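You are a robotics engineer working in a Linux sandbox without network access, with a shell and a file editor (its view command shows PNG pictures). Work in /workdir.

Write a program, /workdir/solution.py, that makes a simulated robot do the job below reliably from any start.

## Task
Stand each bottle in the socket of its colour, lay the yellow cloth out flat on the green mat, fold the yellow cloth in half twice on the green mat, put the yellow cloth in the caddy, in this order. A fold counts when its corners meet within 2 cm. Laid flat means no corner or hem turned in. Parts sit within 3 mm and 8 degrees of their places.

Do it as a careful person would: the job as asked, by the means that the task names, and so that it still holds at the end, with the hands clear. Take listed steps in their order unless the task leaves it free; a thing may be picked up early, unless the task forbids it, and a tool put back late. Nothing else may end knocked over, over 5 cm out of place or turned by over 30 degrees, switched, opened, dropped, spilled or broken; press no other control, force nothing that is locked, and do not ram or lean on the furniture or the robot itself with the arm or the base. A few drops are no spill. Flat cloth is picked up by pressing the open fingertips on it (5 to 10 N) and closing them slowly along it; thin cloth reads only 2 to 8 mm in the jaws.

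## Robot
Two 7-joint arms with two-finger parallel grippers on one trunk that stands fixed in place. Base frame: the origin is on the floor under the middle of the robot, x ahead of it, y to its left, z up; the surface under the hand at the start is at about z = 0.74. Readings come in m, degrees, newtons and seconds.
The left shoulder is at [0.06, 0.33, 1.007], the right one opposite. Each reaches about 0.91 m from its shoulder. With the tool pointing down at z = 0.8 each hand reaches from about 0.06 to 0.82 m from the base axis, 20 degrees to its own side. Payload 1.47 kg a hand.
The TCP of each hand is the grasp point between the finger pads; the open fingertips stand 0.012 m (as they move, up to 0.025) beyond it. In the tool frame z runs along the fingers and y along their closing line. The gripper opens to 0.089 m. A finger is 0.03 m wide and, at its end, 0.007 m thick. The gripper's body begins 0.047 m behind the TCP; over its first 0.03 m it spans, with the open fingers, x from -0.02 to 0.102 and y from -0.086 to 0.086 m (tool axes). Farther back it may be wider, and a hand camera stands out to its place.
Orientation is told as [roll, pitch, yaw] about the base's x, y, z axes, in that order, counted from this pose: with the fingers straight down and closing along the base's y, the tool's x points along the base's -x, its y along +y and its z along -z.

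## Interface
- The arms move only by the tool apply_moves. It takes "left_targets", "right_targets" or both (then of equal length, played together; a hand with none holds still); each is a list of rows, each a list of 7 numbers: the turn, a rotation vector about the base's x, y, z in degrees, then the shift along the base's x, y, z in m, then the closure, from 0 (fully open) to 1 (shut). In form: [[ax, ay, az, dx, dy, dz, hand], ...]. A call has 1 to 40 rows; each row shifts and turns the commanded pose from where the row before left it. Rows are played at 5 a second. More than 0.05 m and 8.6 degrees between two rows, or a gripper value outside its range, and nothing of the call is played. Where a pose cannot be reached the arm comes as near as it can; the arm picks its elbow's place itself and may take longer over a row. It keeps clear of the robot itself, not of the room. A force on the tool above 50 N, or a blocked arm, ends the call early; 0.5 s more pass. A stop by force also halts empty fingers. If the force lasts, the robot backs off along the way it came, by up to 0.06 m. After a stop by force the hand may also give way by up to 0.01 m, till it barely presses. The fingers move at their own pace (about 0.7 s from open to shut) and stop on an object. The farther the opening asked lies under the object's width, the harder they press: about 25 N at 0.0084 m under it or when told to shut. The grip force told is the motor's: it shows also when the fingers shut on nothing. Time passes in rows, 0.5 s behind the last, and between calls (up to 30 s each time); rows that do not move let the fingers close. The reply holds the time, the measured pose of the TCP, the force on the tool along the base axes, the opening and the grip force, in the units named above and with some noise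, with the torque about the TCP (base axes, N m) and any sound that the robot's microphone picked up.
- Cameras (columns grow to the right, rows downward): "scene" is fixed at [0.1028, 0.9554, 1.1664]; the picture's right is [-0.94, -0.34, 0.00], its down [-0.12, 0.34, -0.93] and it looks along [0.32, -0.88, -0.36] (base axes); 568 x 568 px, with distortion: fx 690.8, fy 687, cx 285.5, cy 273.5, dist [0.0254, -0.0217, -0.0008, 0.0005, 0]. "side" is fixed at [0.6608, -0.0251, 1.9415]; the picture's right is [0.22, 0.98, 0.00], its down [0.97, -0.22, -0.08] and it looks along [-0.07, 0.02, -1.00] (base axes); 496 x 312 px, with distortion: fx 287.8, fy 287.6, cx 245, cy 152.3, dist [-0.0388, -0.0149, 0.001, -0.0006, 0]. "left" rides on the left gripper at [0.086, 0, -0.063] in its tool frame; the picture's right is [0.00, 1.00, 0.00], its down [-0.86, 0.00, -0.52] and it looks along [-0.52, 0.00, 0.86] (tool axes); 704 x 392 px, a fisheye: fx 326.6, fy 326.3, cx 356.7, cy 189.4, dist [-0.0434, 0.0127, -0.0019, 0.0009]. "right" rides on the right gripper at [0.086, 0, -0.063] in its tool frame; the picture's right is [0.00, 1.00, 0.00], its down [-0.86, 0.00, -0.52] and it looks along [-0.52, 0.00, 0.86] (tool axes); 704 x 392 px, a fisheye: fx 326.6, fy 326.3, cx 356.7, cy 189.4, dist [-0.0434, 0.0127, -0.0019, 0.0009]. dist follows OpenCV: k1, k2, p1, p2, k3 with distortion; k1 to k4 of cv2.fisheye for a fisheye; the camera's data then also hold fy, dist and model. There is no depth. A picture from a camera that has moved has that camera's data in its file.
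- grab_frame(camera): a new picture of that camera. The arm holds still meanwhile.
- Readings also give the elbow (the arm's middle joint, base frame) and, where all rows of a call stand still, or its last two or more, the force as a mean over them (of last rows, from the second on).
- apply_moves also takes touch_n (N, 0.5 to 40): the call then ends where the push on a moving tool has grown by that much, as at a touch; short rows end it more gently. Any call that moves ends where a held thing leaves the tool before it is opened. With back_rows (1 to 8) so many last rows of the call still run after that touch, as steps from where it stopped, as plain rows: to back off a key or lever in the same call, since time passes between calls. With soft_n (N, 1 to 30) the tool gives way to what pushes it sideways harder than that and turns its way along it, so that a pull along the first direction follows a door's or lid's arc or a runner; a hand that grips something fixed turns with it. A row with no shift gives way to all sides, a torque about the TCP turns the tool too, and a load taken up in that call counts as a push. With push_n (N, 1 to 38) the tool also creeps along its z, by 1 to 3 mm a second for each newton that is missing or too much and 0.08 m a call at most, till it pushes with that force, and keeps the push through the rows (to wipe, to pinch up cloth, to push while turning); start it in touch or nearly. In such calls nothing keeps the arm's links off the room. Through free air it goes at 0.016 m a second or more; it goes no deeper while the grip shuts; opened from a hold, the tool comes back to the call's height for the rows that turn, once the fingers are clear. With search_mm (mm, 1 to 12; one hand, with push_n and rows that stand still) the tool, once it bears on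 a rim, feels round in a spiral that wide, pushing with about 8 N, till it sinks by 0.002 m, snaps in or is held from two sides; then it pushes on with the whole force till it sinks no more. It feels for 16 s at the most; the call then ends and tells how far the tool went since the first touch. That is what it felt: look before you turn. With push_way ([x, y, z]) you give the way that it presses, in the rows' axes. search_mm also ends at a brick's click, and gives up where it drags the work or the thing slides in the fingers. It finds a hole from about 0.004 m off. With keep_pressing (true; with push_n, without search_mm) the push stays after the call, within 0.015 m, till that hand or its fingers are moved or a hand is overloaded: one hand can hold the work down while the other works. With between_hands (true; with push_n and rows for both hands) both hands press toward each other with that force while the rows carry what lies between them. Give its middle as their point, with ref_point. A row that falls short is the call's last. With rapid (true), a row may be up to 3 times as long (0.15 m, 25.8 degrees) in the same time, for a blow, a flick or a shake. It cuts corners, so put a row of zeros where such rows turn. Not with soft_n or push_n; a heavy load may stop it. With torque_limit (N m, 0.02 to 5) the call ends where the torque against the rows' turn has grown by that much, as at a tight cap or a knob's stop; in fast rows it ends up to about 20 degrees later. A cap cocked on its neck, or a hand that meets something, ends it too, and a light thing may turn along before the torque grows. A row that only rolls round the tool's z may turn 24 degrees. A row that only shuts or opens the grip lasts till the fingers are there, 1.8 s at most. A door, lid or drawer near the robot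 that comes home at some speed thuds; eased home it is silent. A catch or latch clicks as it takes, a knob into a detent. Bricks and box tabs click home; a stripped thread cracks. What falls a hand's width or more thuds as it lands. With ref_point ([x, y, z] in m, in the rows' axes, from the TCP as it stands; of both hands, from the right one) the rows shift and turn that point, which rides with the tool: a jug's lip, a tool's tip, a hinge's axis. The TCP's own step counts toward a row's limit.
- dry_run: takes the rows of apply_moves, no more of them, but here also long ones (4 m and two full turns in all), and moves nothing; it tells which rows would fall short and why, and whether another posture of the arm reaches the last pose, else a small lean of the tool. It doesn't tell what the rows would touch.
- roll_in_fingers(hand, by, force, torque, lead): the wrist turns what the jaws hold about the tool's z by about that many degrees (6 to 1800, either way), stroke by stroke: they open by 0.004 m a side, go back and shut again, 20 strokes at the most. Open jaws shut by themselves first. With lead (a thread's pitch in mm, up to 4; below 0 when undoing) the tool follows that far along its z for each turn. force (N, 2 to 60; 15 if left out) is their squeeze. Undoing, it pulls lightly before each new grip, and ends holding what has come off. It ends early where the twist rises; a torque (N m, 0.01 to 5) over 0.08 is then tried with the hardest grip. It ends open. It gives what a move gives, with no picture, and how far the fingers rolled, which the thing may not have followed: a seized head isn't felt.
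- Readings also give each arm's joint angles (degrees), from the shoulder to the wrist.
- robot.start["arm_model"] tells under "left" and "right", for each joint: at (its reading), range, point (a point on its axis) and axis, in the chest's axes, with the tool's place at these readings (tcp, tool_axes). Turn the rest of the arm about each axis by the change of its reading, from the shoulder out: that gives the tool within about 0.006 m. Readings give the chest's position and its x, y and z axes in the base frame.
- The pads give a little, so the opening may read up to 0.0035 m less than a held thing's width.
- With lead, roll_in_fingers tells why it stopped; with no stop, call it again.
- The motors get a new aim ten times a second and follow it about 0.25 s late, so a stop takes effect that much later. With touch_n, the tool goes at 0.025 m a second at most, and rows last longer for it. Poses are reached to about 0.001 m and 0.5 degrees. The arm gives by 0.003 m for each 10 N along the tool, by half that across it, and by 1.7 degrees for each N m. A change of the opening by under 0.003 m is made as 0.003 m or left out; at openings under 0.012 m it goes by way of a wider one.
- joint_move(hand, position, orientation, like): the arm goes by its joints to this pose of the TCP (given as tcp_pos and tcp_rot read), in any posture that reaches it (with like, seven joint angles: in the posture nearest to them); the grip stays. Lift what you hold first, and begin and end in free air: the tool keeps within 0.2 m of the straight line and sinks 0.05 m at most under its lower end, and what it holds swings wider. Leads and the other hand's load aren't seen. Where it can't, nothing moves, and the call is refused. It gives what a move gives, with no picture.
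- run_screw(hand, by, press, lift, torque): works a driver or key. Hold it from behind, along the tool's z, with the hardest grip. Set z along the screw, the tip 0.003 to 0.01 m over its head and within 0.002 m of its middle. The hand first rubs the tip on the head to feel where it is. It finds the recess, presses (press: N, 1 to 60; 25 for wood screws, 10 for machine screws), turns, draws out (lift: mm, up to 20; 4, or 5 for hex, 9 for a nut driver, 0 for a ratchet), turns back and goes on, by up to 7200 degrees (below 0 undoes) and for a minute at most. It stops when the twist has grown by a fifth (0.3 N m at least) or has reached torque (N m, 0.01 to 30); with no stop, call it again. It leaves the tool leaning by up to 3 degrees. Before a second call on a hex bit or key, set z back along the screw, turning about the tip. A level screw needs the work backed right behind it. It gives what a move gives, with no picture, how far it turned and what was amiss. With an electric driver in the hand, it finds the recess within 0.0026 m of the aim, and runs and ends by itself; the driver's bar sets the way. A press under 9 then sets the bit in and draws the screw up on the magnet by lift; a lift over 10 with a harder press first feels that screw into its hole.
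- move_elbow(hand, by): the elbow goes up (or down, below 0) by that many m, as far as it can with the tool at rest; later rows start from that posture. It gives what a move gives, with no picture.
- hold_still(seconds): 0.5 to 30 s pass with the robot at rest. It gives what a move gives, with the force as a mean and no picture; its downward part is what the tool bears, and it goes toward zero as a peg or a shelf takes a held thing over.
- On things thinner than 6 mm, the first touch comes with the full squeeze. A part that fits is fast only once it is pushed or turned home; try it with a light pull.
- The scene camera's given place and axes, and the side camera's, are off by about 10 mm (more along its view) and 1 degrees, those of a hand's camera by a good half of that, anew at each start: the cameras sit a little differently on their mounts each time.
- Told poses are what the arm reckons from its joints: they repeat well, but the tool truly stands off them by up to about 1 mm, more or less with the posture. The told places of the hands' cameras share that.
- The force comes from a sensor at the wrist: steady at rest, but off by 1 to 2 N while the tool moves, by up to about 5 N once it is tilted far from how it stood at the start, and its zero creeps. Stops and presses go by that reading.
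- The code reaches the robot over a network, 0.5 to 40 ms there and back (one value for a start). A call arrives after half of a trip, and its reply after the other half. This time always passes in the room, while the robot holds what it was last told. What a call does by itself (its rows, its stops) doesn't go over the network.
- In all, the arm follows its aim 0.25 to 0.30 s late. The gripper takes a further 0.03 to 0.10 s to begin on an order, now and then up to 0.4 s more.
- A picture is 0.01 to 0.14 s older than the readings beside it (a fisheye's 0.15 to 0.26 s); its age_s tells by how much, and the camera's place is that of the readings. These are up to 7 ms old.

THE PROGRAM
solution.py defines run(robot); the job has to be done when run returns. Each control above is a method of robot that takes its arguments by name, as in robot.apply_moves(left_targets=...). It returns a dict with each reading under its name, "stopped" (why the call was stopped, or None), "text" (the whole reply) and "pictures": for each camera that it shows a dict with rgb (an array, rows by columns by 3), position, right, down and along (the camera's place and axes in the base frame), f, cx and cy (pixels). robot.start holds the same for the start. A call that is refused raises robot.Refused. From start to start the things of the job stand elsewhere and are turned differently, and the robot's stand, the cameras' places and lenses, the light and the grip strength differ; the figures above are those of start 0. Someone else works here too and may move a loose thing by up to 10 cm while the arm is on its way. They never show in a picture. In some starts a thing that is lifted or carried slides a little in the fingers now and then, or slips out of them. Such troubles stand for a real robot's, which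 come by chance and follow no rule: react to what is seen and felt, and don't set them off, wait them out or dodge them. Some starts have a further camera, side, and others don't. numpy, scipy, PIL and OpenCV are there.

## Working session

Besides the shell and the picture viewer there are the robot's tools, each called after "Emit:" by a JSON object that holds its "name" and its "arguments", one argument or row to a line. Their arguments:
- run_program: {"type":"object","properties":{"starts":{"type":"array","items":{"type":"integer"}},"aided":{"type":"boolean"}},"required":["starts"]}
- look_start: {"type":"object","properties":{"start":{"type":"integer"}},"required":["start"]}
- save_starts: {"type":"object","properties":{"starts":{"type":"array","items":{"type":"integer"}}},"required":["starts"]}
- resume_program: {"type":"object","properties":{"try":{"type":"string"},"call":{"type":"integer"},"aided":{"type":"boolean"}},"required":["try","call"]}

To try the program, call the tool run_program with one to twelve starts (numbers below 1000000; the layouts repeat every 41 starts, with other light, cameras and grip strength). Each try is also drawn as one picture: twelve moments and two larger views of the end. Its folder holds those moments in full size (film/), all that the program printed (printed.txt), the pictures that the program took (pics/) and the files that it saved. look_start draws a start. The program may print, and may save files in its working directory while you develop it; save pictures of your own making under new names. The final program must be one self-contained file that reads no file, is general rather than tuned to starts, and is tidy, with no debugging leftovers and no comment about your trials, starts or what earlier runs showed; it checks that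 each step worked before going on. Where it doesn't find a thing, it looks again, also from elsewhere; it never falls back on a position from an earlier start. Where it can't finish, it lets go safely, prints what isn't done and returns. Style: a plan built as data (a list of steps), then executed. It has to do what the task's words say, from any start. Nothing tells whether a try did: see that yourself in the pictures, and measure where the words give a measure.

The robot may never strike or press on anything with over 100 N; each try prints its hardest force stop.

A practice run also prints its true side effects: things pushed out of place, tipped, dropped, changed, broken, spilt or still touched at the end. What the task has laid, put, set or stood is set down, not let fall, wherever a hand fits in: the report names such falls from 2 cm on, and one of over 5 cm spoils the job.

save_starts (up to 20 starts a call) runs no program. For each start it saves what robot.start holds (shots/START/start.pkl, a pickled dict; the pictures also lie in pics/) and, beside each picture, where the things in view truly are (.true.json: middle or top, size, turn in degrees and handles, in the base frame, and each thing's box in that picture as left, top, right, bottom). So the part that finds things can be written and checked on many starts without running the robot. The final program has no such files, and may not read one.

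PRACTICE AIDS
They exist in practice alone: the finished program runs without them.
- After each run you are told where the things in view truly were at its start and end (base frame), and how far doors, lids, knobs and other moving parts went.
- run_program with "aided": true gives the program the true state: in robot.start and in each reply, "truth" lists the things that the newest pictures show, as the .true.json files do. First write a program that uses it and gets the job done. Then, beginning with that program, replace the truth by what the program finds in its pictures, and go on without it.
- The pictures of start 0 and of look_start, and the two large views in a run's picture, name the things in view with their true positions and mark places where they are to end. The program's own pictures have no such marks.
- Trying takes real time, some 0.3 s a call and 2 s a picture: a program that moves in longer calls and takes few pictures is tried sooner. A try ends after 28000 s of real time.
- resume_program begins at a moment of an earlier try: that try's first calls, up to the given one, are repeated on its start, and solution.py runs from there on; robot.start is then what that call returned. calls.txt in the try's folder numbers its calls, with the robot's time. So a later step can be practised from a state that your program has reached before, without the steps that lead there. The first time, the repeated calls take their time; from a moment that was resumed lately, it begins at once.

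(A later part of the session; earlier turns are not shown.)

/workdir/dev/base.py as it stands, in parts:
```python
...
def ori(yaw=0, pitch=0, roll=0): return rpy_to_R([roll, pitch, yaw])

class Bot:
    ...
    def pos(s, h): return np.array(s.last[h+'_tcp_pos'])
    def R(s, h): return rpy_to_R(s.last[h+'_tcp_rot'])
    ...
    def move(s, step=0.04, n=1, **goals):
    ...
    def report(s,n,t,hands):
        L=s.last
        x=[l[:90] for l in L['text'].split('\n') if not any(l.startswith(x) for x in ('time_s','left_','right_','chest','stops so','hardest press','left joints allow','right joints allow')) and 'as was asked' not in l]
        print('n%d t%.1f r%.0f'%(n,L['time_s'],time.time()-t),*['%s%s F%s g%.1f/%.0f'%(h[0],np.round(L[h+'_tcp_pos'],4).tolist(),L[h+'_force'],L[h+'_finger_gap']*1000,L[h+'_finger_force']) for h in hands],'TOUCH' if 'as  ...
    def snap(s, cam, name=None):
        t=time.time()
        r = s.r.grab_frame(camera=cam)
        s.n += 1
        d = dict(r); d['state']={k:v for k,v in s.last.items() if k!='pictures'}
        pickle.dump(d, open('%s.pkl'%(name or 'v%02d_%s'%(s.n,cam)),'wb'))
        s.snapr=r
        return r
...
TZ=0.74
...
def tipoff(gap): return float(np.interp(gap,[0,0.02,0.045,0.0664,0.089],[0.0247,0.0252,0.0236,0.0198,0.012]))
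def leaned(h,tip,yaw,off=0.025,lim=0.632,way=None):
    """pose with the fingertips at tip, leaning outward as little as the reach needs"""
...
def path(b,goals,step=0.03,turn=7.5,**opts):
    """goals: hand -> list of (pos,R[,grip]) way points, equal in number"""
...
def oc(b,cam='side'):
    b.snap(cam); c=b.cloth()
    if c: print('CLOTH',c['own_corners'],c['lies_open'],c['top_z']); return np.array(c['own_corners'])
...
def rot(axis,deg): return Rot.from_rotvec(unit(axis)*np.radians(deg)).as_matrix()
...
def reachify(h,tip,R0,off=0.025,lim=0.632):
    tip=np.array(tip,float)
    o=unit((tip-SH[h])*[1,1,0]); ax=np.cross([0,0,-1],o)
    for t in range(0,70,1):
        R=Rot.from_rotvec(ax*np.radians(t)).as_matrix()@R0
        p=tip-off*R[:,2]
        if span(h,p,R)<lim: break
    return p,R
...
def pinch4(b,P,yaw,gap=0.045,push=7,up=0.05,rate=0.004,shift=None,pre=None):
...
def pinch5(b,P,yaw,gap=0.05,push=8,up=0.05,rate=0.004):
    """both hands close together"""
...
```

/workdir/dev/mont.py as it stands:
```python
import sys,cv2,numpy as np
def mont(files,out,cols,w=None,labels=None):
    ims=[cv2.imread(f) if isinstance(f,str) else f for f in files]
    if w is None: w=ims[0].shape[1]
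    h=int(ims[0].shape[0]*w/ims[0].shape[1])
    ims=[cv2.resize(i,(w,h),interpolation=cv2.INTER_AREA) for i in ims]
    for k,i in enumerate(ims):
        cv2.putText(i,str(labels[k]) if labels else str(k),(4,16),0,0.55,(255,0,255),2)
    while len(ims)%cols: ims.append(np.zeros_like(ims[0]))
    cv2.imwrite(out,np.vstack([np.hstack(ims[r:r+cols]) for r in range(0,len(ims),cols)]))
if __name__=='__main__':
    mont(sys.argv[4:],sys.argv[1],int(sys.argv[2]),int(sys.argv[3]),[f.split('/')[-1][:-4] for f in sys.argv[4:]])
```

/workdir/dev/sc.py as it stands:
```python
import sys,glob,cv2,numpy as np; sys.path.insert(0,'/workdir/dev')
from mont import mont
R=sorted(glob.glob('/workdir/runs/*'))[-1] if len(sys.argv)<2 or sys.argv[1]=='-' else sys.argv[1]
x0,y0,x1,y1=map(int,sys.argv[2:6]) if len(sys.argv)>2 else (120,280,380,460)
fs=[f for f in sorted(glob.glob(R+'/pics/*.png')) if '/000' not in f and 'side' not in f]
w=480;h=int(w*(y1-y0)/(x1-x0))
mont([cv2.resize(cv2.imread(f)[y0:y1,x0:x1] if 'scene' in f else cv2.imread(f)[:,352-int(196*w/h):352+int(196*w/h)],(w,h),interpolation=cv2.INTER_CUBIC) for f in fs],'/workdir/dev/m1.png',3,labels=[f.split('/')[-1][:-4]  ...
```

Emit:
{"name": "resume_program", "arguments": {
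  "try": "runs/025_start1",
  "call": 102,
  "aided": true
}}

```text
start 1: the program ran to its end; ended at 211 s after 17 calls; force stops 0; side effects: none; picture: runs/026_start1/film.png
truly, at the start (base frame, m): bike wash bottle middle [0.368, -0.117, 0.803], turned -110.0 degrees; wet lube bottle middle [0.36, -0.039, 0.799], turned -97.0 degrees; chain cleaner bottle middle [0.37, 0.035, 0.798], turned -84.0 degrees; dry lube bottle middle [0.472, 0.037, 0.799], turned -70.0 degrees; frame polish bottle middle [0.465, -0.035, 0.794], turned -70.0 degrees; tyre sealant bottle middle [0.474, -0.115, 0.801], turned -70.0 degrees; yellow cloth middle [0.503, 0.299, 0.76], its own corners [[0.525, 0.154, 0.741], [0.514, 0.3, 0.741], [0.388, 0.401, 0.741], [0.598, 0.312, 0.741]], 30% lying open; green mat top [0.56, 0.125, 0.74], turned -90.0 degrees; caddy top [0.425, -0.041, 0.744], turned -90.0 degrees; folded red jersey middle [0.455, -0.375, 0.771], turned -89.0 degrees; care caddy middle [0.46, -0.075, 0.755], turned -90.0 degrees; folded red jersey middle [0.465, -0.37, 0.75], turned -91.0 degrees
truly, at the end (base frame, m): bike wash bottle middle [0.368, -0.117, 0.803], turned -110.0 degrees; wet lube bottle middle [0.36, -0.039, 0.799], turned -97.0 degrees; chain cleaner bottle middle [0.37, 0.035, 0.798], turned -84.0 degrees; dry lube bottle middle [0.472, 0.037, 0.799], turned -70.0 degrees; frame polish bottle middle [0.465, -0.035, 0.794], turned -70.0 degrees; tyre sealant bottle middle [0.474, -0.115, 0.801], turned -70.0 degrees; yellow cloth middle [0.417, 0.318, 0.744], its own corners [[0.349, 0.395, 0.757], [0.345, 0.382, 0.75], [0.341, 0.389, 0.741], [0.354, 0.393, 0.741]], 25% lying open; green mat top [0.56, 0.125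, 0.74], turned -90.0 degrees; caddy top [0.425, -0.041, 0.744], turned -90.0 degrees; care caddy middle [0.46, -0.075, 0.755], turned -90.0 degrees; new bearing middle [0.588, 0.613, 0.762], turned -90.0 degrees; red junior jersey middle [0.773, 0.35, 0.772], its own corners (two of the hem, then the upper outer ends) [[0.694, 0.345, 0.741], [0.766, 0.354, 0.741], [0.822, 0.251, 0.741], [0.718, 0.427, 0.741]], the middle of its top edge [0.857, 0.327, 0.745], 21% lying open; folded red jersey middle [0.455, -0.375, 0.771], turned -89.0 degrees; scrap tin middle [0.675, 0.575, 0.754], turned -90.0 degrees; folded red jersey middle [0.465, -0.37, 0.75], turned -91.0 degrees
   lean left [ 0.  0. -1.]
n6 t184.2 r2 l[0.4099, 0.3109, 0.776] F[-0.2, 0.3, -0.1] g55.2/0 
n7 t185.8 r3 l[0.411, 0.3112, 0.7642] F[-0.2, -0.1, 1.0] g55.2/1 TOUCH
n2 t186.7 r3 l[0.4109, 0.3108, 0.7637] F[-1.1, 0.9, 7.3] g55.7/1 
   moment [0.06, 0.0, 0.03]
n12 t194.9 r26 l[0.4123, 0.3113, 0.7669] F[0.4, 0.1, 8.0] g4.4/10 
CLOTH [[0.335, 0.171, 0.754], [0.341, 0.18, 0.745], [0.335, 0.445, 0.745], [0.336, 0.436, 0.753]] 0.44 0.778
n9 t197.3 r9 l[0.4066, 0.3103, 0.9317] F[0.1, 0.2, -0.2] g4.4/9 
CLOTH [[0.333, 0.273, 0.774], [0.338, 0.298, 0.769], [0.333, 0.312, 0.767], [0.333, 0.346, 0.787]] 0.07 0.927
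n17 t201.3 r18 l[0.2404, 0.3106, 0.8248] F[0.1, 0.1, -0.1] g4.0/9 
CLOTH [[0.204, 0.383, 0.664], [0.228, 0.377, 0.661], [0.239, 0.383, 0.658], [0.269, 0.388, 0.681]] 0.07 0.818
n8 t203.5 r9 l[0.3747, 0.3103, 0.7851] F[-0.4, -0.2, -0.5] g4.0/9 
CLOTH [[0.242, 0.398, 0.718], [0.25, 0.385, 0.709], [0.262, 0.389, 0.7], [0.269, 0.392, 0.713]] 0.21 0.783
n7 t205.5 r8 l[0.4953, 0.3099, 0.7762] F[0.0, 0.0, 0.1] g4.0/9 
CLOTH [[0.348, 0.396, 0.758], [0.345, 0.382, 0.749], [0.341, 0.389, 0.741], [0.354, 0.393, 0.741]] 0.24 0.773
n2 t207.1 r4 l[0.4841, 0.31, 0.7861] F[-0.3, -0.1, -0.1] g29.9/0 
n18 t211.2 r4 l[0.4192, 0.3107, 0.9249] F[-0.1, 0.4, -0.1] g29.9/0 
CLOTH [[0.349, 0.395, 0.757], [0.345, 0.382, 0.75], [0.341, 0.389, 0.741], [0.354, 0.393, 0.741]] 0.25 0.761
CLOTH [[0.349, 0.395, 0.757], [0.345, 0.382, 0.75], [0.341, 0.389, 0.741], [0.354, 0.393, 0.741]] 0.25 0.761
```

```bash
cd /workdir; python3 dev/sc.py - 120 240 420 480
```

```text
(no output)
```

View /workdir/dev/m1.png

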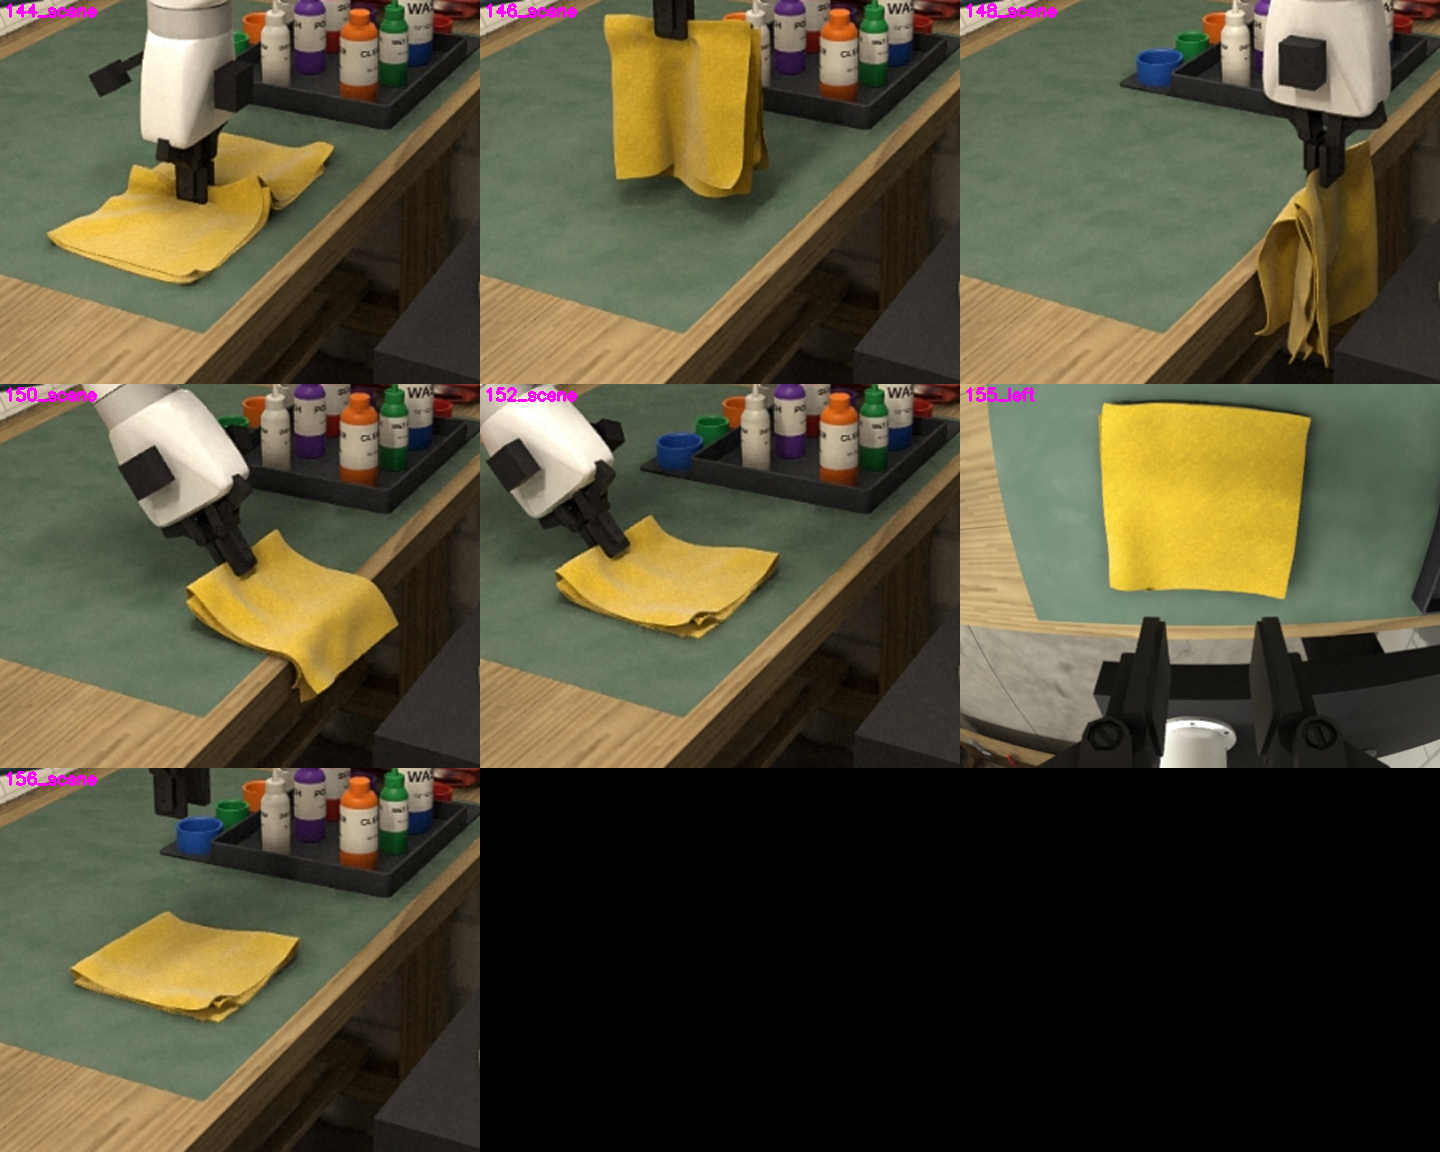

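```bash
cd /workdir; tail -3 runs/026_start1/calls.txt; cat >> dev/base.py <<'E'
def unpinch(b,h,gap,push=5,rate=0.006):
    b.move(**{h:(b.pos(h)-[0,0,0.03],None)},step=0.004,touch_n=2)
    b.move(**{h:(None,None,None)},n=2,push_n=push,push_way=[0,0,-1])
    rows=[[0,0,0,0,0,0,float(1-g/0.089)] for g in np.arange(0.014,gap+1e-4,rate)]
    t=time.time(); b.last=b.r.apply_moves(**{h+'_targets':rows},push_n=push,push_way=[0,0,-1]); b.grip[h]=rows[-1][-1]
    b.report(len(rows),t,[h])
E
cat > dev/t21.py <<'E'
def run(robot):
    b=Bot(robot); h='left'; gap=0.06
    pinch5(b,{h:[0.41,0.32]},{h:180},gap,push=9)
    oc(b,'scene')
    def go(pts,**k):
        path(b,{'left':[reachify('left',[x,y,TZ+z],rot([0,1,0],s)@ori(w)) for x,y,z,w,s in pts]},**k)
        if b.last['stopped']: raise SystemExit
    go([(0.41,0.32,0.17,180,0)],step=0.02)
    oc(b,'scene')
    go([(0.45,0.28,0.17,180,0),(0.45,0.28,0.025,180,0)],step=0.025)
    oc(b,'scene')
    unpinch(b,h,0.056)
    oc(b,'scene')
    path(b,{'left':[(b.pos('left')+[0.0,0,0.05],b.R(h)),leaned('left',[0.45,0.28,0.90],180)]},step=0.03)
    oc(b,'left'); oc(b,'scene')
E
cat dev/base.py dev/t21.py > solution.py
```

```text
117 211.2 s apply_moves
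118 211.2 s grab_frame
119 211.3 s grab_frame
```

Emit:
{"name": "resume_program", "arguments": {
  "try": "runs/026_start1",
  "call": 117,
  "aided": true
}}

```text
start 1: the program ran to its end; ended at 235 s after 16 calls; force stops 0; side effects: none; picture: runs/027_start1/film.png
truly, at the start (base frame, m): bike wash bottle middle [0.368, -0.117, 0.803], turned -110.0 degrees; wet lube bottle middle [0.36, -0.039, 0.799], turned -97.0 degrees; chain cleaner bottle middle [0.37, 0.035, 0.798], turned -84.0 degrees; dry lube bottle middle [0.472, 0.037, 0.799], turned -70.0 degrees; frame polish bottle middle [0.465, -0.035, 0.794], turned -70.0 degrees; tyre sealant bottle middle [0.474, -0.115, 0.801], turned -70.0 degrees; yellow cloth middle [0.503, 0.299, 0.76], its own corners [[0.525, 0.154, 0.741], [0.514, 0.3, 0.741], [0.388, 0.401, 0.741], [0.598, 0.312, 0.741]], 30% lying open; green mat top [0.56, 0.125, 0.74], turned -90.0 degrees; caddy top [0.425, -0.041, 0.744], turned -90.0 degrees; folded red jersey middle [0.455, -0.375, 0.771], turned -89.0 degrees; care caddy middle [0.46, -0.075, 0.755], turned -90.0 degrees; folded red jersey middle [0.465, -0.37, 0.75], turned -91.0 degrees
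truly, at the end (base frame, m): bike wash bottle middle [0.368, -0.117, 0.803], turned -110.0 degrees; wet lube bottle middle [0.36, -0.039, 0.799], turned -97.0 degrees; chain cleaner bottle middle [0.37, 0.035, 0.798], turned -84.0 degrees; dry lube bottle middle [0.472, 0.037, 0.799], turned -70.0 degrees; frame polish bottle middle [0.465, -0.035, 0.794], turned -70.0 degrees; tyre sealant bottle middle [0.474, -0.115, 0.801], turned -70.0 degrees; yellow cloth middle [0.483, 0.286, 0.749], its own corners [[0.386, 0.345, 0.745], [0.402, 0.288, 0.741], [0.445, 0.364, 0.741], [0.46, 0.369, 0.741]], 26% lying open; green mat top [0.56, 0.125, 0.74], turned -90.0 degrees; caddy top [0.425, -0.041, 0.744], turned -90.0 degrees; care caddy middle [0.46, -0.075, 0.755], turned -90.0 degrees; red junior jersey middle [0.773, 0.35, 0.772], its own corners (two of the hem, then the upper outer ends) [[0.694, 0.345, 0.741], [0.766, 0.354, 0.741], [0.822, 0.251, 0.741], [0.718, 0.427, 0.741]], the middle of its top edge [0.857, 0.327, 0.745], 21% lying open; new bearing middle [0.588, 0.613, 0.762], turned -90.0 degrees; folded red jersey middle [0.455, -0.375, 0.771], turned -89.0 degrees; folded red jersey middle [0.465, -0.37, 0.75], turned -91.0 degrees; scrap tin middle [0.675, 0.575, 0.754], turned -90.0 degrees
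   lean left [ 0.  0. -1.]
n4 t212.8 r2 l[0.4107, 0.3198, 0.7753] F[-0.5, 0.2, 0.0] g60.1/0 
n7 t214.3 r5 l[0.4116, 0.3193, 0.765] F[-0.9, 0.5, 2.2] g60.1/0 TOUCH
n2 t215.3 r5 l[0.4116, 0.3198, 0.7641] F[-2.8, 0.1, 8.8] g60.7/2 
   moment [-0.04, 0.04, 0.01]
n13 t221.7 r37 l[0.4124, 0.3209, 0.7681] F[0.1, 1.6, 8.6] g3.3/28 
CLOTH [[0.359, 0.371, 0.761], [0.354, 0.365, 0.75], [0.345, 0.387, 0.741], [0.358, 0.391, 0.741]] 0.24 0.783
n9 t224.1 r12 l[0.4078, 0.3191, 0.9318] F[0.2, 0.1, -0.3] g3.3/28 
CLOTH [[0.34, 0.35, 0.888], [0.349, 0.339, 0.865], [0.383, 0.386, 0.741], [0.398, 0.392, 0.741]] 0.14 0.944
n9 t226.5 r11 l[0.4505, 0.2802, 0.7892] F[-0.3, 0.3, 0.0] g3.3/28 
CLOTH [[0.383, 0.316, 0.751], [0.396, 0.296, 0.741], [0.446, 0.364, 0.741], [0.46, 0.368, 0.741]] 0.23 0.802
n8 t227.9 r7 l[0.4502, 0.2797, 0.7806] F[-0.1, 0.4, 0.1] g3.3/28 TOUCH
n2 t228.9 r4 l[0.4509, 0.2798, 0.7773] F[-0.3, 0.1, 2.2] g3.3/28 
n8 t233.1 r21 l[0.4508, 0.2797, 0.7672] F[-1.0, -0.1, 4.7] g55.7/0 
CLOTH [[0.387, 0.343, 0.745], [0.402, 0.288, 0.741], [0.445, 0.364, 0.741], [0.46, 0.369, 0.741]] 0.26 0.773
n6 t234.9 r6 l[0.4497, 0.2802, 0.9238] F[-0.1, 0.4, 0.1] g55.7/0 
CLOTH [[0.386, 0.345, 0.745], [0.402, 0.288, 0.741], [0.445, 0.364, 0.741], [0.46, 0.369, 0.741]] 0.26 0.775
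CLOTH [[0.386, 0.345, 0.745], [0.402, 0.288, 0.741], [0.445, 0.364, 0.741], [0.46, 0.369, 0.741]] 0.26 0.775
```

```bash
cd /workdir; python3 dev/sc.py - 120 240 380 440
```

```text
(no output)
```

View /workdir/dev/m1.png

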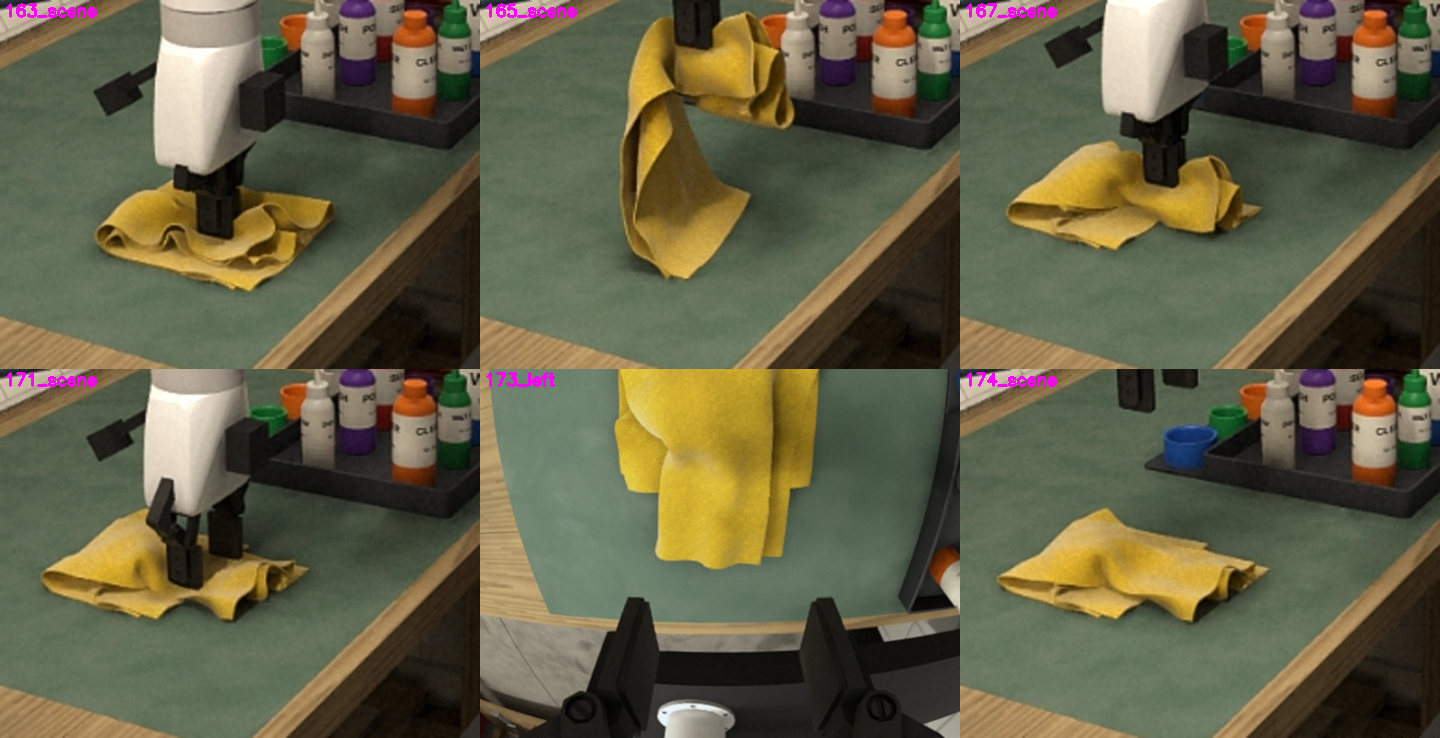

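```bash
cd /workdir; cat > dev/t22.py <<'E'
def run(robot):
    b=Bot(robot); h='left'; gap=0.045
    pinch4(b,{h:[0.499-gap/2,0.315]},{h:90},gap,push=8,shift={h:[-gap/2,0]})
    oc(b,'scene'); b.snap('left')
    def go(pts,**k):
        path(b,{'left':[reachify('left',[x,y,TZ+z],rot([1,0,0],-s)@ori(w)) for x,y,z,w,s in pts]},**k)
        if b.last['stopped']: raise SystemExit
    go([(0.44,0.315,0.06,90,0),(0.39,0.315,0.17,90,0)],step=0.02)
    oc(b,'scene')
    go([(0.42,0.25,0.17,180,0),(0.42,0.25,0.14,180,0)],step=0.025)
    oc(b,'scene')
    go([(0.42,0.32,0.105,180,15)],step=0.02)
    oc(b,'scene')
    go([(0.42,0.42,0.04,180,25),(0.42,0.44,0.018,180,25)],step=0.02)
    oc(b,'scene')
    R=b.R(h); y=R[:,1]*np.sign(R[2,1])
    b.move(left=(b.pos(h)+y*0.01,None,1-0.03/0.089),n=2)
    path(b,{'left':[(b.pos('left')+[0,0.02,0.03],R),(b.pos('left')+[0,0.02,0.08],R),leaned('left',[0.44,0.37,0.90],180)]},step=0.03)
    oc(b,'left'); oc(b,'scene')
E
cat dev/base.py dev/t22.py > solution.py
```

```text
(no output)
```

Emit:
{"name": "resume_program", "arguments": {
  "try": "runs/026_start1",
  "call": 117,
  "aided": true
}}

```text
start 1: the program ran to its end; ended at 235 s after 18 calls; force stops 0; side effects: none; picture: runs/028_start1/film.png
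truly, at the start (base frame, m): bike wash bottle middle [0.368, -0.117, 0.803], turned -110.0 degrees; wet lube bottle middle [0.36, -0.039, 0.799], turned -97.0 degrees; chain cleaner bottle middle [0.37, 0.035, 0.798], turned -84.0 degrees; dry lube bottle middle [0.472, 0.037, 0.799], turned -70.0 degrees; frame polish bottle middle [0.465, -0.035, 0.794], turned -70.0 degrees; tyre sealant bottle middle [0.474, -0.115, 0.801], turned -70.0 degrees; yellow cloth middle [0.503, 0.299, 0.76], its own corners [[0.525, 0.154, 0.741], [0.514, 0.3, 0.741], [0.388, 0.401, 0.741], [0.598, 0.312, 0.741]], 30% lying open; green mat top [0.56, 0.125, 0.74], turned -90.0 degrees; caddy top [0.425, -0.041, 0.744], turned -90.0 degrees; folded red jersey middle [0.455, -0.375, 0.771], turned -89.0 degrees; care caddy middle [0.46, -0.075, 0.755], turned -90.0 degrees; folded red jersey middle [0.465, -0.37, 0.75], turned -91.0 degrees
truly, at the end (base frame, m): bike wash bottle middle [0.368, -0.117, 0.803], turned -110.0 degrees; wet lube bottle middle [0.36, -0.039, 0.799], turned -97.0 degrees; chain cleaner bottle middle [0.37, 0.035, 0.798], turned -84.0 degrees; dry lube bottle middle [0.472, 0.037, 0.799], turned -70.0 degrees; frame polish bottle middle [0.465, -0.035, 0.794], turned -70.0 degrees; tyre sealant bottle middle [0.474, -0.115, 0.801], turned -70.0 degrees; yellow cloth middle [0.413, 0.383, 0.747], its own corners [[0.405, 0.322, 0.753], [0.347, 0.31, 0.756], [0.334, 0.311, 0.741], [0.359, 0.344, 0.741]], 26% lying open; green mat top [0.56, 0.125, 0.74], turned -90.0 degrees; caddy top [0.425, -0.041, 0.744], turned -90.0 degrees; care caddy middle [0.46, -0.075, 0.755], turned -90.0 degrees; new bearing middle [0.588, 0.613, 0.762], turned -90.0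 degrees; scrap tin middle [0.675, 0.575, 0.754], turned -90.0 degrees; red junior jersey middle [0.773, 0.35, 0.772], its own corners (two of the hem, then the upper outer ends) [[0.694, 0.345, 0.741], [0.766, 0.354, 0.741], [0.822, 0.251, 0.741], [0.718, 0.427, 0.741]], the middle of its top edge [0.857, 0.327, 0.745], 21% lying open; folded red jersey middle [0.455, -0.375, 0.771], turned -89.0 degrees; folded red jersey middle [0.465, -0.37, 0.75], turned -91.0 degrees; short black stem middle [0.78, 0.623, 0.778], turned 0.0 degrees
   lean left [ 0.  0. -1.]
n14 t215.2 r5 l[0.4775, 0.3142, 0.7753] F[-0.1, 0.3, 0.0] g46.0/0 
n6 t216.6 r3 l[0.4773, 0.3149, 0.767] F[-0.2, 0.4, 2.8] g44.0/1 TOUCH
n2 t217.6 r3 l[0.4776, 0.3149, 0.7664] F[-1.8, 1.0, 10.4] g44.4/2 
   moment [0.03, 0.29, -0.01]
n9 t220.6 r11 l[0.4575, 0.3148, 0.7681] F[1.8, -0.1, 6.5] g5.9/6 
CLOTH [[0.349, 0.398, 0.757], [0.346, 0.384, 0.749], [0.343, 0.391, 0.741], [0.356, 0.395, 0.741]] 0.22 0.78
n10 t223.2 r10 l[0.387, 0.315, 0.9319] F[-0.4, 0.4, -0.2] g5.3/4 
CLOTH [[0.338, 0.375, 0.801], [0.374, 0.379, 0.769], [0.385, 0.389, 0.766], [0.413, 0.382, 0.773]] 0.09 0.925
n15 t226.8 r17 l[0.4202, 0.2501, 0.9043] F[-0.3, 0.0, -0.2] g4.0/28 
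CLOTH [[0.376, 0.194, 0.772], [0.362, 0.234, 0.741], [0.349, 0.245, 0.745], [0.362, 0.289, 0.747]] 0.09 0.896
n5 t228.4 r9 l[0.42, 0.3265, 0.8695] F[-0.2, 0.2, -0.1] g4.0/28 
CLOTH [[0.394, 0.229, 0.764], [0.359, 0.239, 0.741], [0.342, 0.266, 0.741], [0.358, 0.287, 0.745]] 0.15 0.864
n9 t230.8 r13 l[0.42, 0.4509, 0.7806] F[-0.3, 0.1, 0.3] g3.5/28 
CLOTH [[0.405, 0.322, 0.752], [0.348, 0.311, 0.758], [0.335, 0.311, 0.741], [0.359, 0.344, 0.741]] 0.24 0.781
n2 t232.4 r4 l[0.4196, 0.4417, 0.7845] F[-0.3, 0.5, 0.2] g29.7/0 
n8 t234.6 r4 l[0.4396, 0.3702, 0.9258] F[-0.1, 0.1, 0.2] g29.7/0 
CLOTH [[0.405, 0.322, 0.753], [0.347, 0.31, 0.756], [0.334, 0.311, 0.741], [0.359, 0.344, 0.741]] 0.26 0.775
CLOTH [[0.405, 0.322, 0.753], [0.347, 0.31, 0.756], [0.334, 0.311, 0.741], [0.359, 0.344, 0.741]] 0.26 0.775
```

```bash
cd /workdir; python3 dev/sc.py - 120 240 380 440
```

```text
(no output)
```

View /workdir/dev/m1.png

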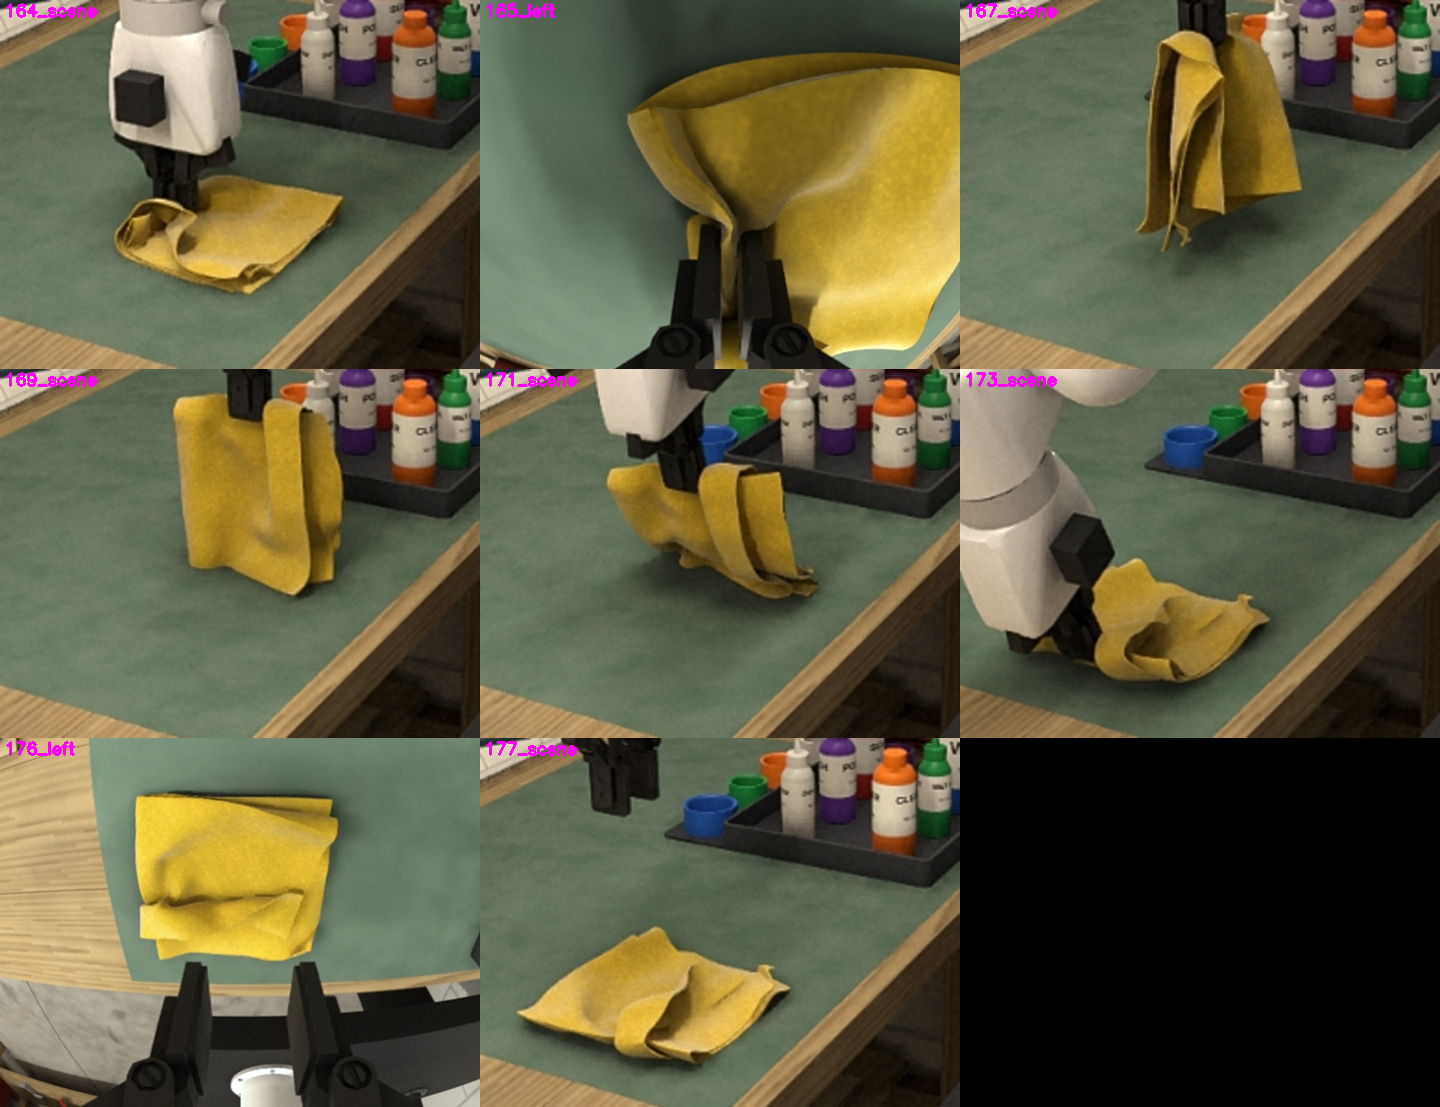

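```bash
cd /workdir; tail -12 runs/026_start1/calls.txt; cat > dev/t23.py <<'E'
def run(robot):
    b=Bot(robot); h='left'
    def P(x,y,z,w,s,off=0.025): return reachify('left',[x,y,TZ+z],rot([0,1,0],s)@ori(w),off)
    def go(pts,**k):
        path(b,{'left':[P(*p) for p in pts]},**k)
        if b.last['stopped']: raise SystemExit
    go([(0.47,0.31,0.014,90,10),(0.475,0.31,0.008,90,-10)],step=0.02)
    oc(b,'scene')
    b.move(left=(None,None,1-0.05/0.089),n=2)
    go([(0.475,0.31,0.10,90,0)],step=0.03)
    oc(b,'scene')
    s=40; gap=0.035; R=rot([0,1,0],s)@ori(90); y=R[:,1]*np.sign(R[2,1])
    def low(x,z,g): return (np.array([x,0.31,TZ+z])+y*g/2-tipoff(g)*R[:,2],R,1-g/0.089)
    path(b,{h:[low(0.515,0.03,gap),low(0.51,0.007,gap)]},step=0.03)
    path(b,{h:[low(0.478,0.006,gap)]},step=0.008)
    oc(b,'scene'); b.snap(h)
    path(b,{h:[(low(0.477,0.012,0.004)[0],R,1.0)]},step=0.004)
    oc(b,'scene'); b.snap(h)
    go([(0.44,0.315,0.06,90,25),(0.39,0.315,0.17,90,0)],step=0.02)
    oc(b,'scene')
    go([(0.42,0.25,0.17,180,0)],step=0.025)
    oc(b,'scene')
E
cat dev/base.py dev/t23.py > solution.py
```

```text
108 197.3 s apply_moves
109 197.3 s grab_frame
110 201.3 s apply_moves
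111 201.4 s grab_frame
112 203.5 s apply_moves
113 203.6 s grab_frame
114 205.5 s apply_moves
115 205.5 s grab_frame
116 207.1 s apply_moves
117 211.2 s apply_moves
118 211.2 s grab_frame
119 211.3 s grab_frame
```

Emit:
{"name": "resume_program", "arguments": {
  "try": "runs/026_start1",
  "call": 112,
  "aided": true
}}

```text
start 1: the program ran to its end; ended at 220 s after 16 calls; force stops 0; side effects: care cloth is still touched; picture: runs/029_start1/film.png
truly, at the start (base frame, m): bike wash bottle middle [0.368, -0.117, 0.803], turned -110.0 degrees; wet lube bottle middle [0.36, -0.039, 0.799], turned -97.0 degrees; chain cleaner bottle middle [0.37, 0.035, 0.798], turned -84.0 degrees; dry lube bottle middle [0.472, 0.037, 0.799], turned -70.0 degrees; frame polish bottle middle [0.465, -0.035, 0.794], turned -70.0 degrees; tyre sealant bottle middle [0.474, -0.115, 0.801], turned -70.0 degrees; yellow cloth middle [0.503, 0.299, 0.76], its own corners [[0.525, 0.154, 0.741], [0.514, 0.3, 0.741], [0.388, 0.401, 0.741], [0.598, 0.312, 0.741]], 30% lying open; green mat top [0.56, 0.125, 0.74], turned -90.0 degrees; caddy top [0.425, -0.041, 0.744], turned -90.0 degrees; folded red jersey middle [0.455, -0.375, 0.771], turned -89.0 degrees; care caddy middle [0.46, -0.075, 0.755], turned -90.0 degrees; folded red jersey middle [0.465, -0.37, 0.75], turned -91.0 degrees
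truly, at the end (base frame, m): bike wash bottle middle [0.368, -0.117, 0.803], turned -110.0 degrees; wet lube bottle middle [0.36, -0.039, 0.799], turned -97.0 degrees; chain cleaner bottle middle [0.37, 0.035, 0.798], turned -84.0 degrees; dry lube bottle middle [0.472, 0.037, 0.799], turned -70.0 degrees; frame polish bottle middle [0.465, -0.035, 0.794], turned -70.0 degrees; tyre sealant bottle middle [0.474, -0.115, 0.801], turned -70.0 degrees; yellow cloth middle [0.415, 0.25, 0.832], its own corners [[0.36, 0.211, 0.761], [0.353, 0.237, 0.758], [0.347, 0.249, 0.754], [0.352, 0.287, 0.772]], 7% lying open; green mat top [0.56, 0.125, 0.74], turned -90.0 degrees; caddy top [0.425, -0.041, 0.744], turned -90.0 degrees; care caddy middle [0.46, -0.075, 0.755], turned -90.0 degrees; folded red jersey middle [0.455, -0.375, 0.771], turned -89.0 degrees; red junior jersey middle [0.773, 0.35, 0.772], its own corners (two of the hem, then the upper outer ends) [[0.694, 0.345, 0.741], [0.766, 0.354, 0.741], [0.822, 0.251, 0.741], [0.718, 0.427, 0.741]], the middle of its top edge [0.857, 0.327, 0.745], 21% lying open; folded red jersey middle [0.465, -0.37, 0.75], turned -91.0 degrees; new bearing middle [0.588, 0.613, 0.762], turned -90.0 degrees
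n9 t205.9 r19 l[0.4702, 0.3102, 0.773] F[-0.3, 0.1, 0.6] g4.0/8 
CLOTH [[0.343, 0.391, 0.758], [0.34, 0.378, 0.749], [0.336, 0.385, 0.741], [0.349, 0.389, 0.741]] 0.24 0.774
n2 t207.7 r6 l[0.4702, 0.3102, 0.773] F[-0.3, 0.2, 0.4] g49.5/0 
n4 t209.1 r2 l[0.4753, 0.3093, 0.8649] F[-0.2, 0.0, 0.0] g49.9/0 
CLOTH [[0.343, 0.391, 0.757], [0.34, 0.378, 0.75], [0.336, 0.385, 0.741], [0.349, 0.389, 0.741]] 0.26 0.761
n7 t211.1 r1 l[0.512, 0.3105, 0.7771] F[-0.4, -0.1, 0.3] g34.8/0 
n4 t212.5 r2 l[0.4801, 0.3107, 0.7762] F[-0.1, 0.0, 0.3] g34.8/1 
CLOTH [[0.336, 0.392, 0.758], [0.333, 0.379, 0.75], [0.329, 0.386, 0.741], [0.342, 0.391, 0.741]] 0.26 0.761
n3 t213.7 r5 l[0.4912, 0.3097, 0.7724] F[-0.6, -0.2, 0.3] g2.9/28 
CLOTH [[0.335, 0.393, 0.757], [0.331, 0.379, 0.75], [0.327, 0.387, 0.741], [0.34, 0.391, 0.741]] 0.27 0.761
n11 t216.6 r10 l[0.3897, 0.315, 0.9351] F[0.1, -0.1, -0.4] g2.4/28 
CLOTH [[0.342, 0.375, 0.765], [0.375, 0.378, 0.76], [0.388, 0.381, 0.754], [0.418, 0.373, 0.768]] 0.08 0.921
n12 t219.6 r9 l[0.4199, 0.2502, 0.9346] F[0.2, 0.3, 0.1] g2.4/28 
CLOTH [[0.36, 0.211, 0.761], [0.353, 0.237, 0.758], [0.347, 0.249, 0.754], [0.352, 0.287, 0.773]] 0.07 0.92
```

```bash
cd /workdir; python3 dev/sc.py - 140 250 360 410
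```

```text
(no output)
```

View /workdir/dev/m1.png

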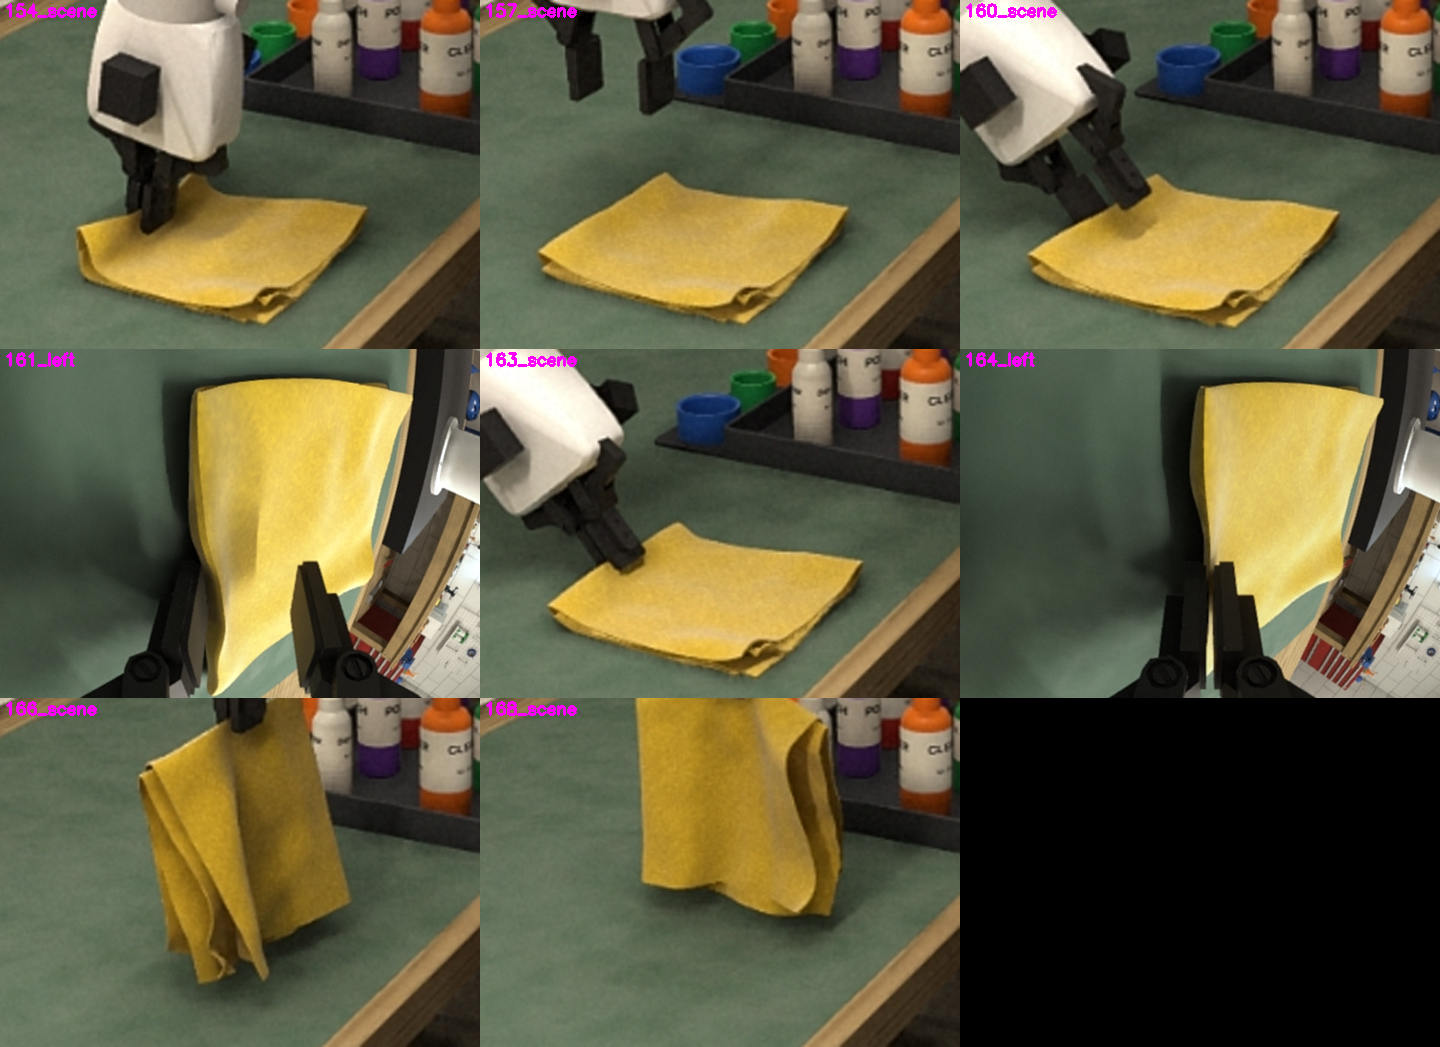

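```bash
cd /workdir; tail -16 runs/029_start1/calls.txt | head -7; cat > dev/t24.py <<'E'
Y=0.355
def run(robot):
    b=Bot(robot); h='left'
    def P(x,y,z,w,s,off=0.025): return reachify('left',[x,y,TZ+z],rot([0,0,1],w-90)@rot([0,1,0],s)@ori(90),off)
    def go(pts,**k):
        path(b,{'left':[P(*p) for p in pts]},**k)
        if b.last['stopped']: raise SystemExit
    s=40; gap=0.035; R=rot([0,1,0],s)@ori(90); y=R[:,1]*np.sign(R[2,1])
    def low(x,z,g): return (np.array([x,Y,TZ+z])+y*g/2-tipoff(g)*R[:,2],R,1-g/0.089)
    path(b,{h:[low(0.515,0.03,gap),low(0.51,0.007,gap)]},step=0.03)
    path(b,{h:[low(0.474,0.005,gap)]},step=0.008)
    path(b,{h:[(low(0.468,0.009,0.004)[0],R,1.0)]},step=0.004)
    oc(b,'scene')
    go([(0.44,Y,0.06,90,25),(0.39,Y,0.19,90,0)],step=0.02)
    oc(b,'scene')
    go([(0.38,0.25,0.19,180,0)],step=0.025)
    oc(b,'scene')
    go([(0.38,0.25,0.165,180,10),(0.38,0.32,0.125,180,20)],step=0.02)
    oc(b,'scene')
    go([(0.38,0.42,0.05,180,25),(0.38,0.45,0.018,180,25)],step=0.02)
    R=b.R(h); y=R[:,1]*np.sign(R[2,1])
    b.move(left=(b.pos(h)+y*0.01,None,1-0.03/0.089),n=2)
    path(b,{'left':[(b.pos('left')+[0,0.02,0.03],R),(b.pos('left')+[0,0.02,0.08],R),leaned('left',[0.44,0.37,0.90],180)]},step=0.03)
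    oc(b,'left'); oc(b,'scene')
E
cat dev/base.py dev/t24.py > solution.py
```

```text
113 205.9 s apply_moves
114 205.9 s grab_frame
115 207.7 s apply_moves
116 209.1 s apply_moves
117 209.1 s grab_frame
118 211.1 s apply_moves
119 212.5 s apply_moves
```

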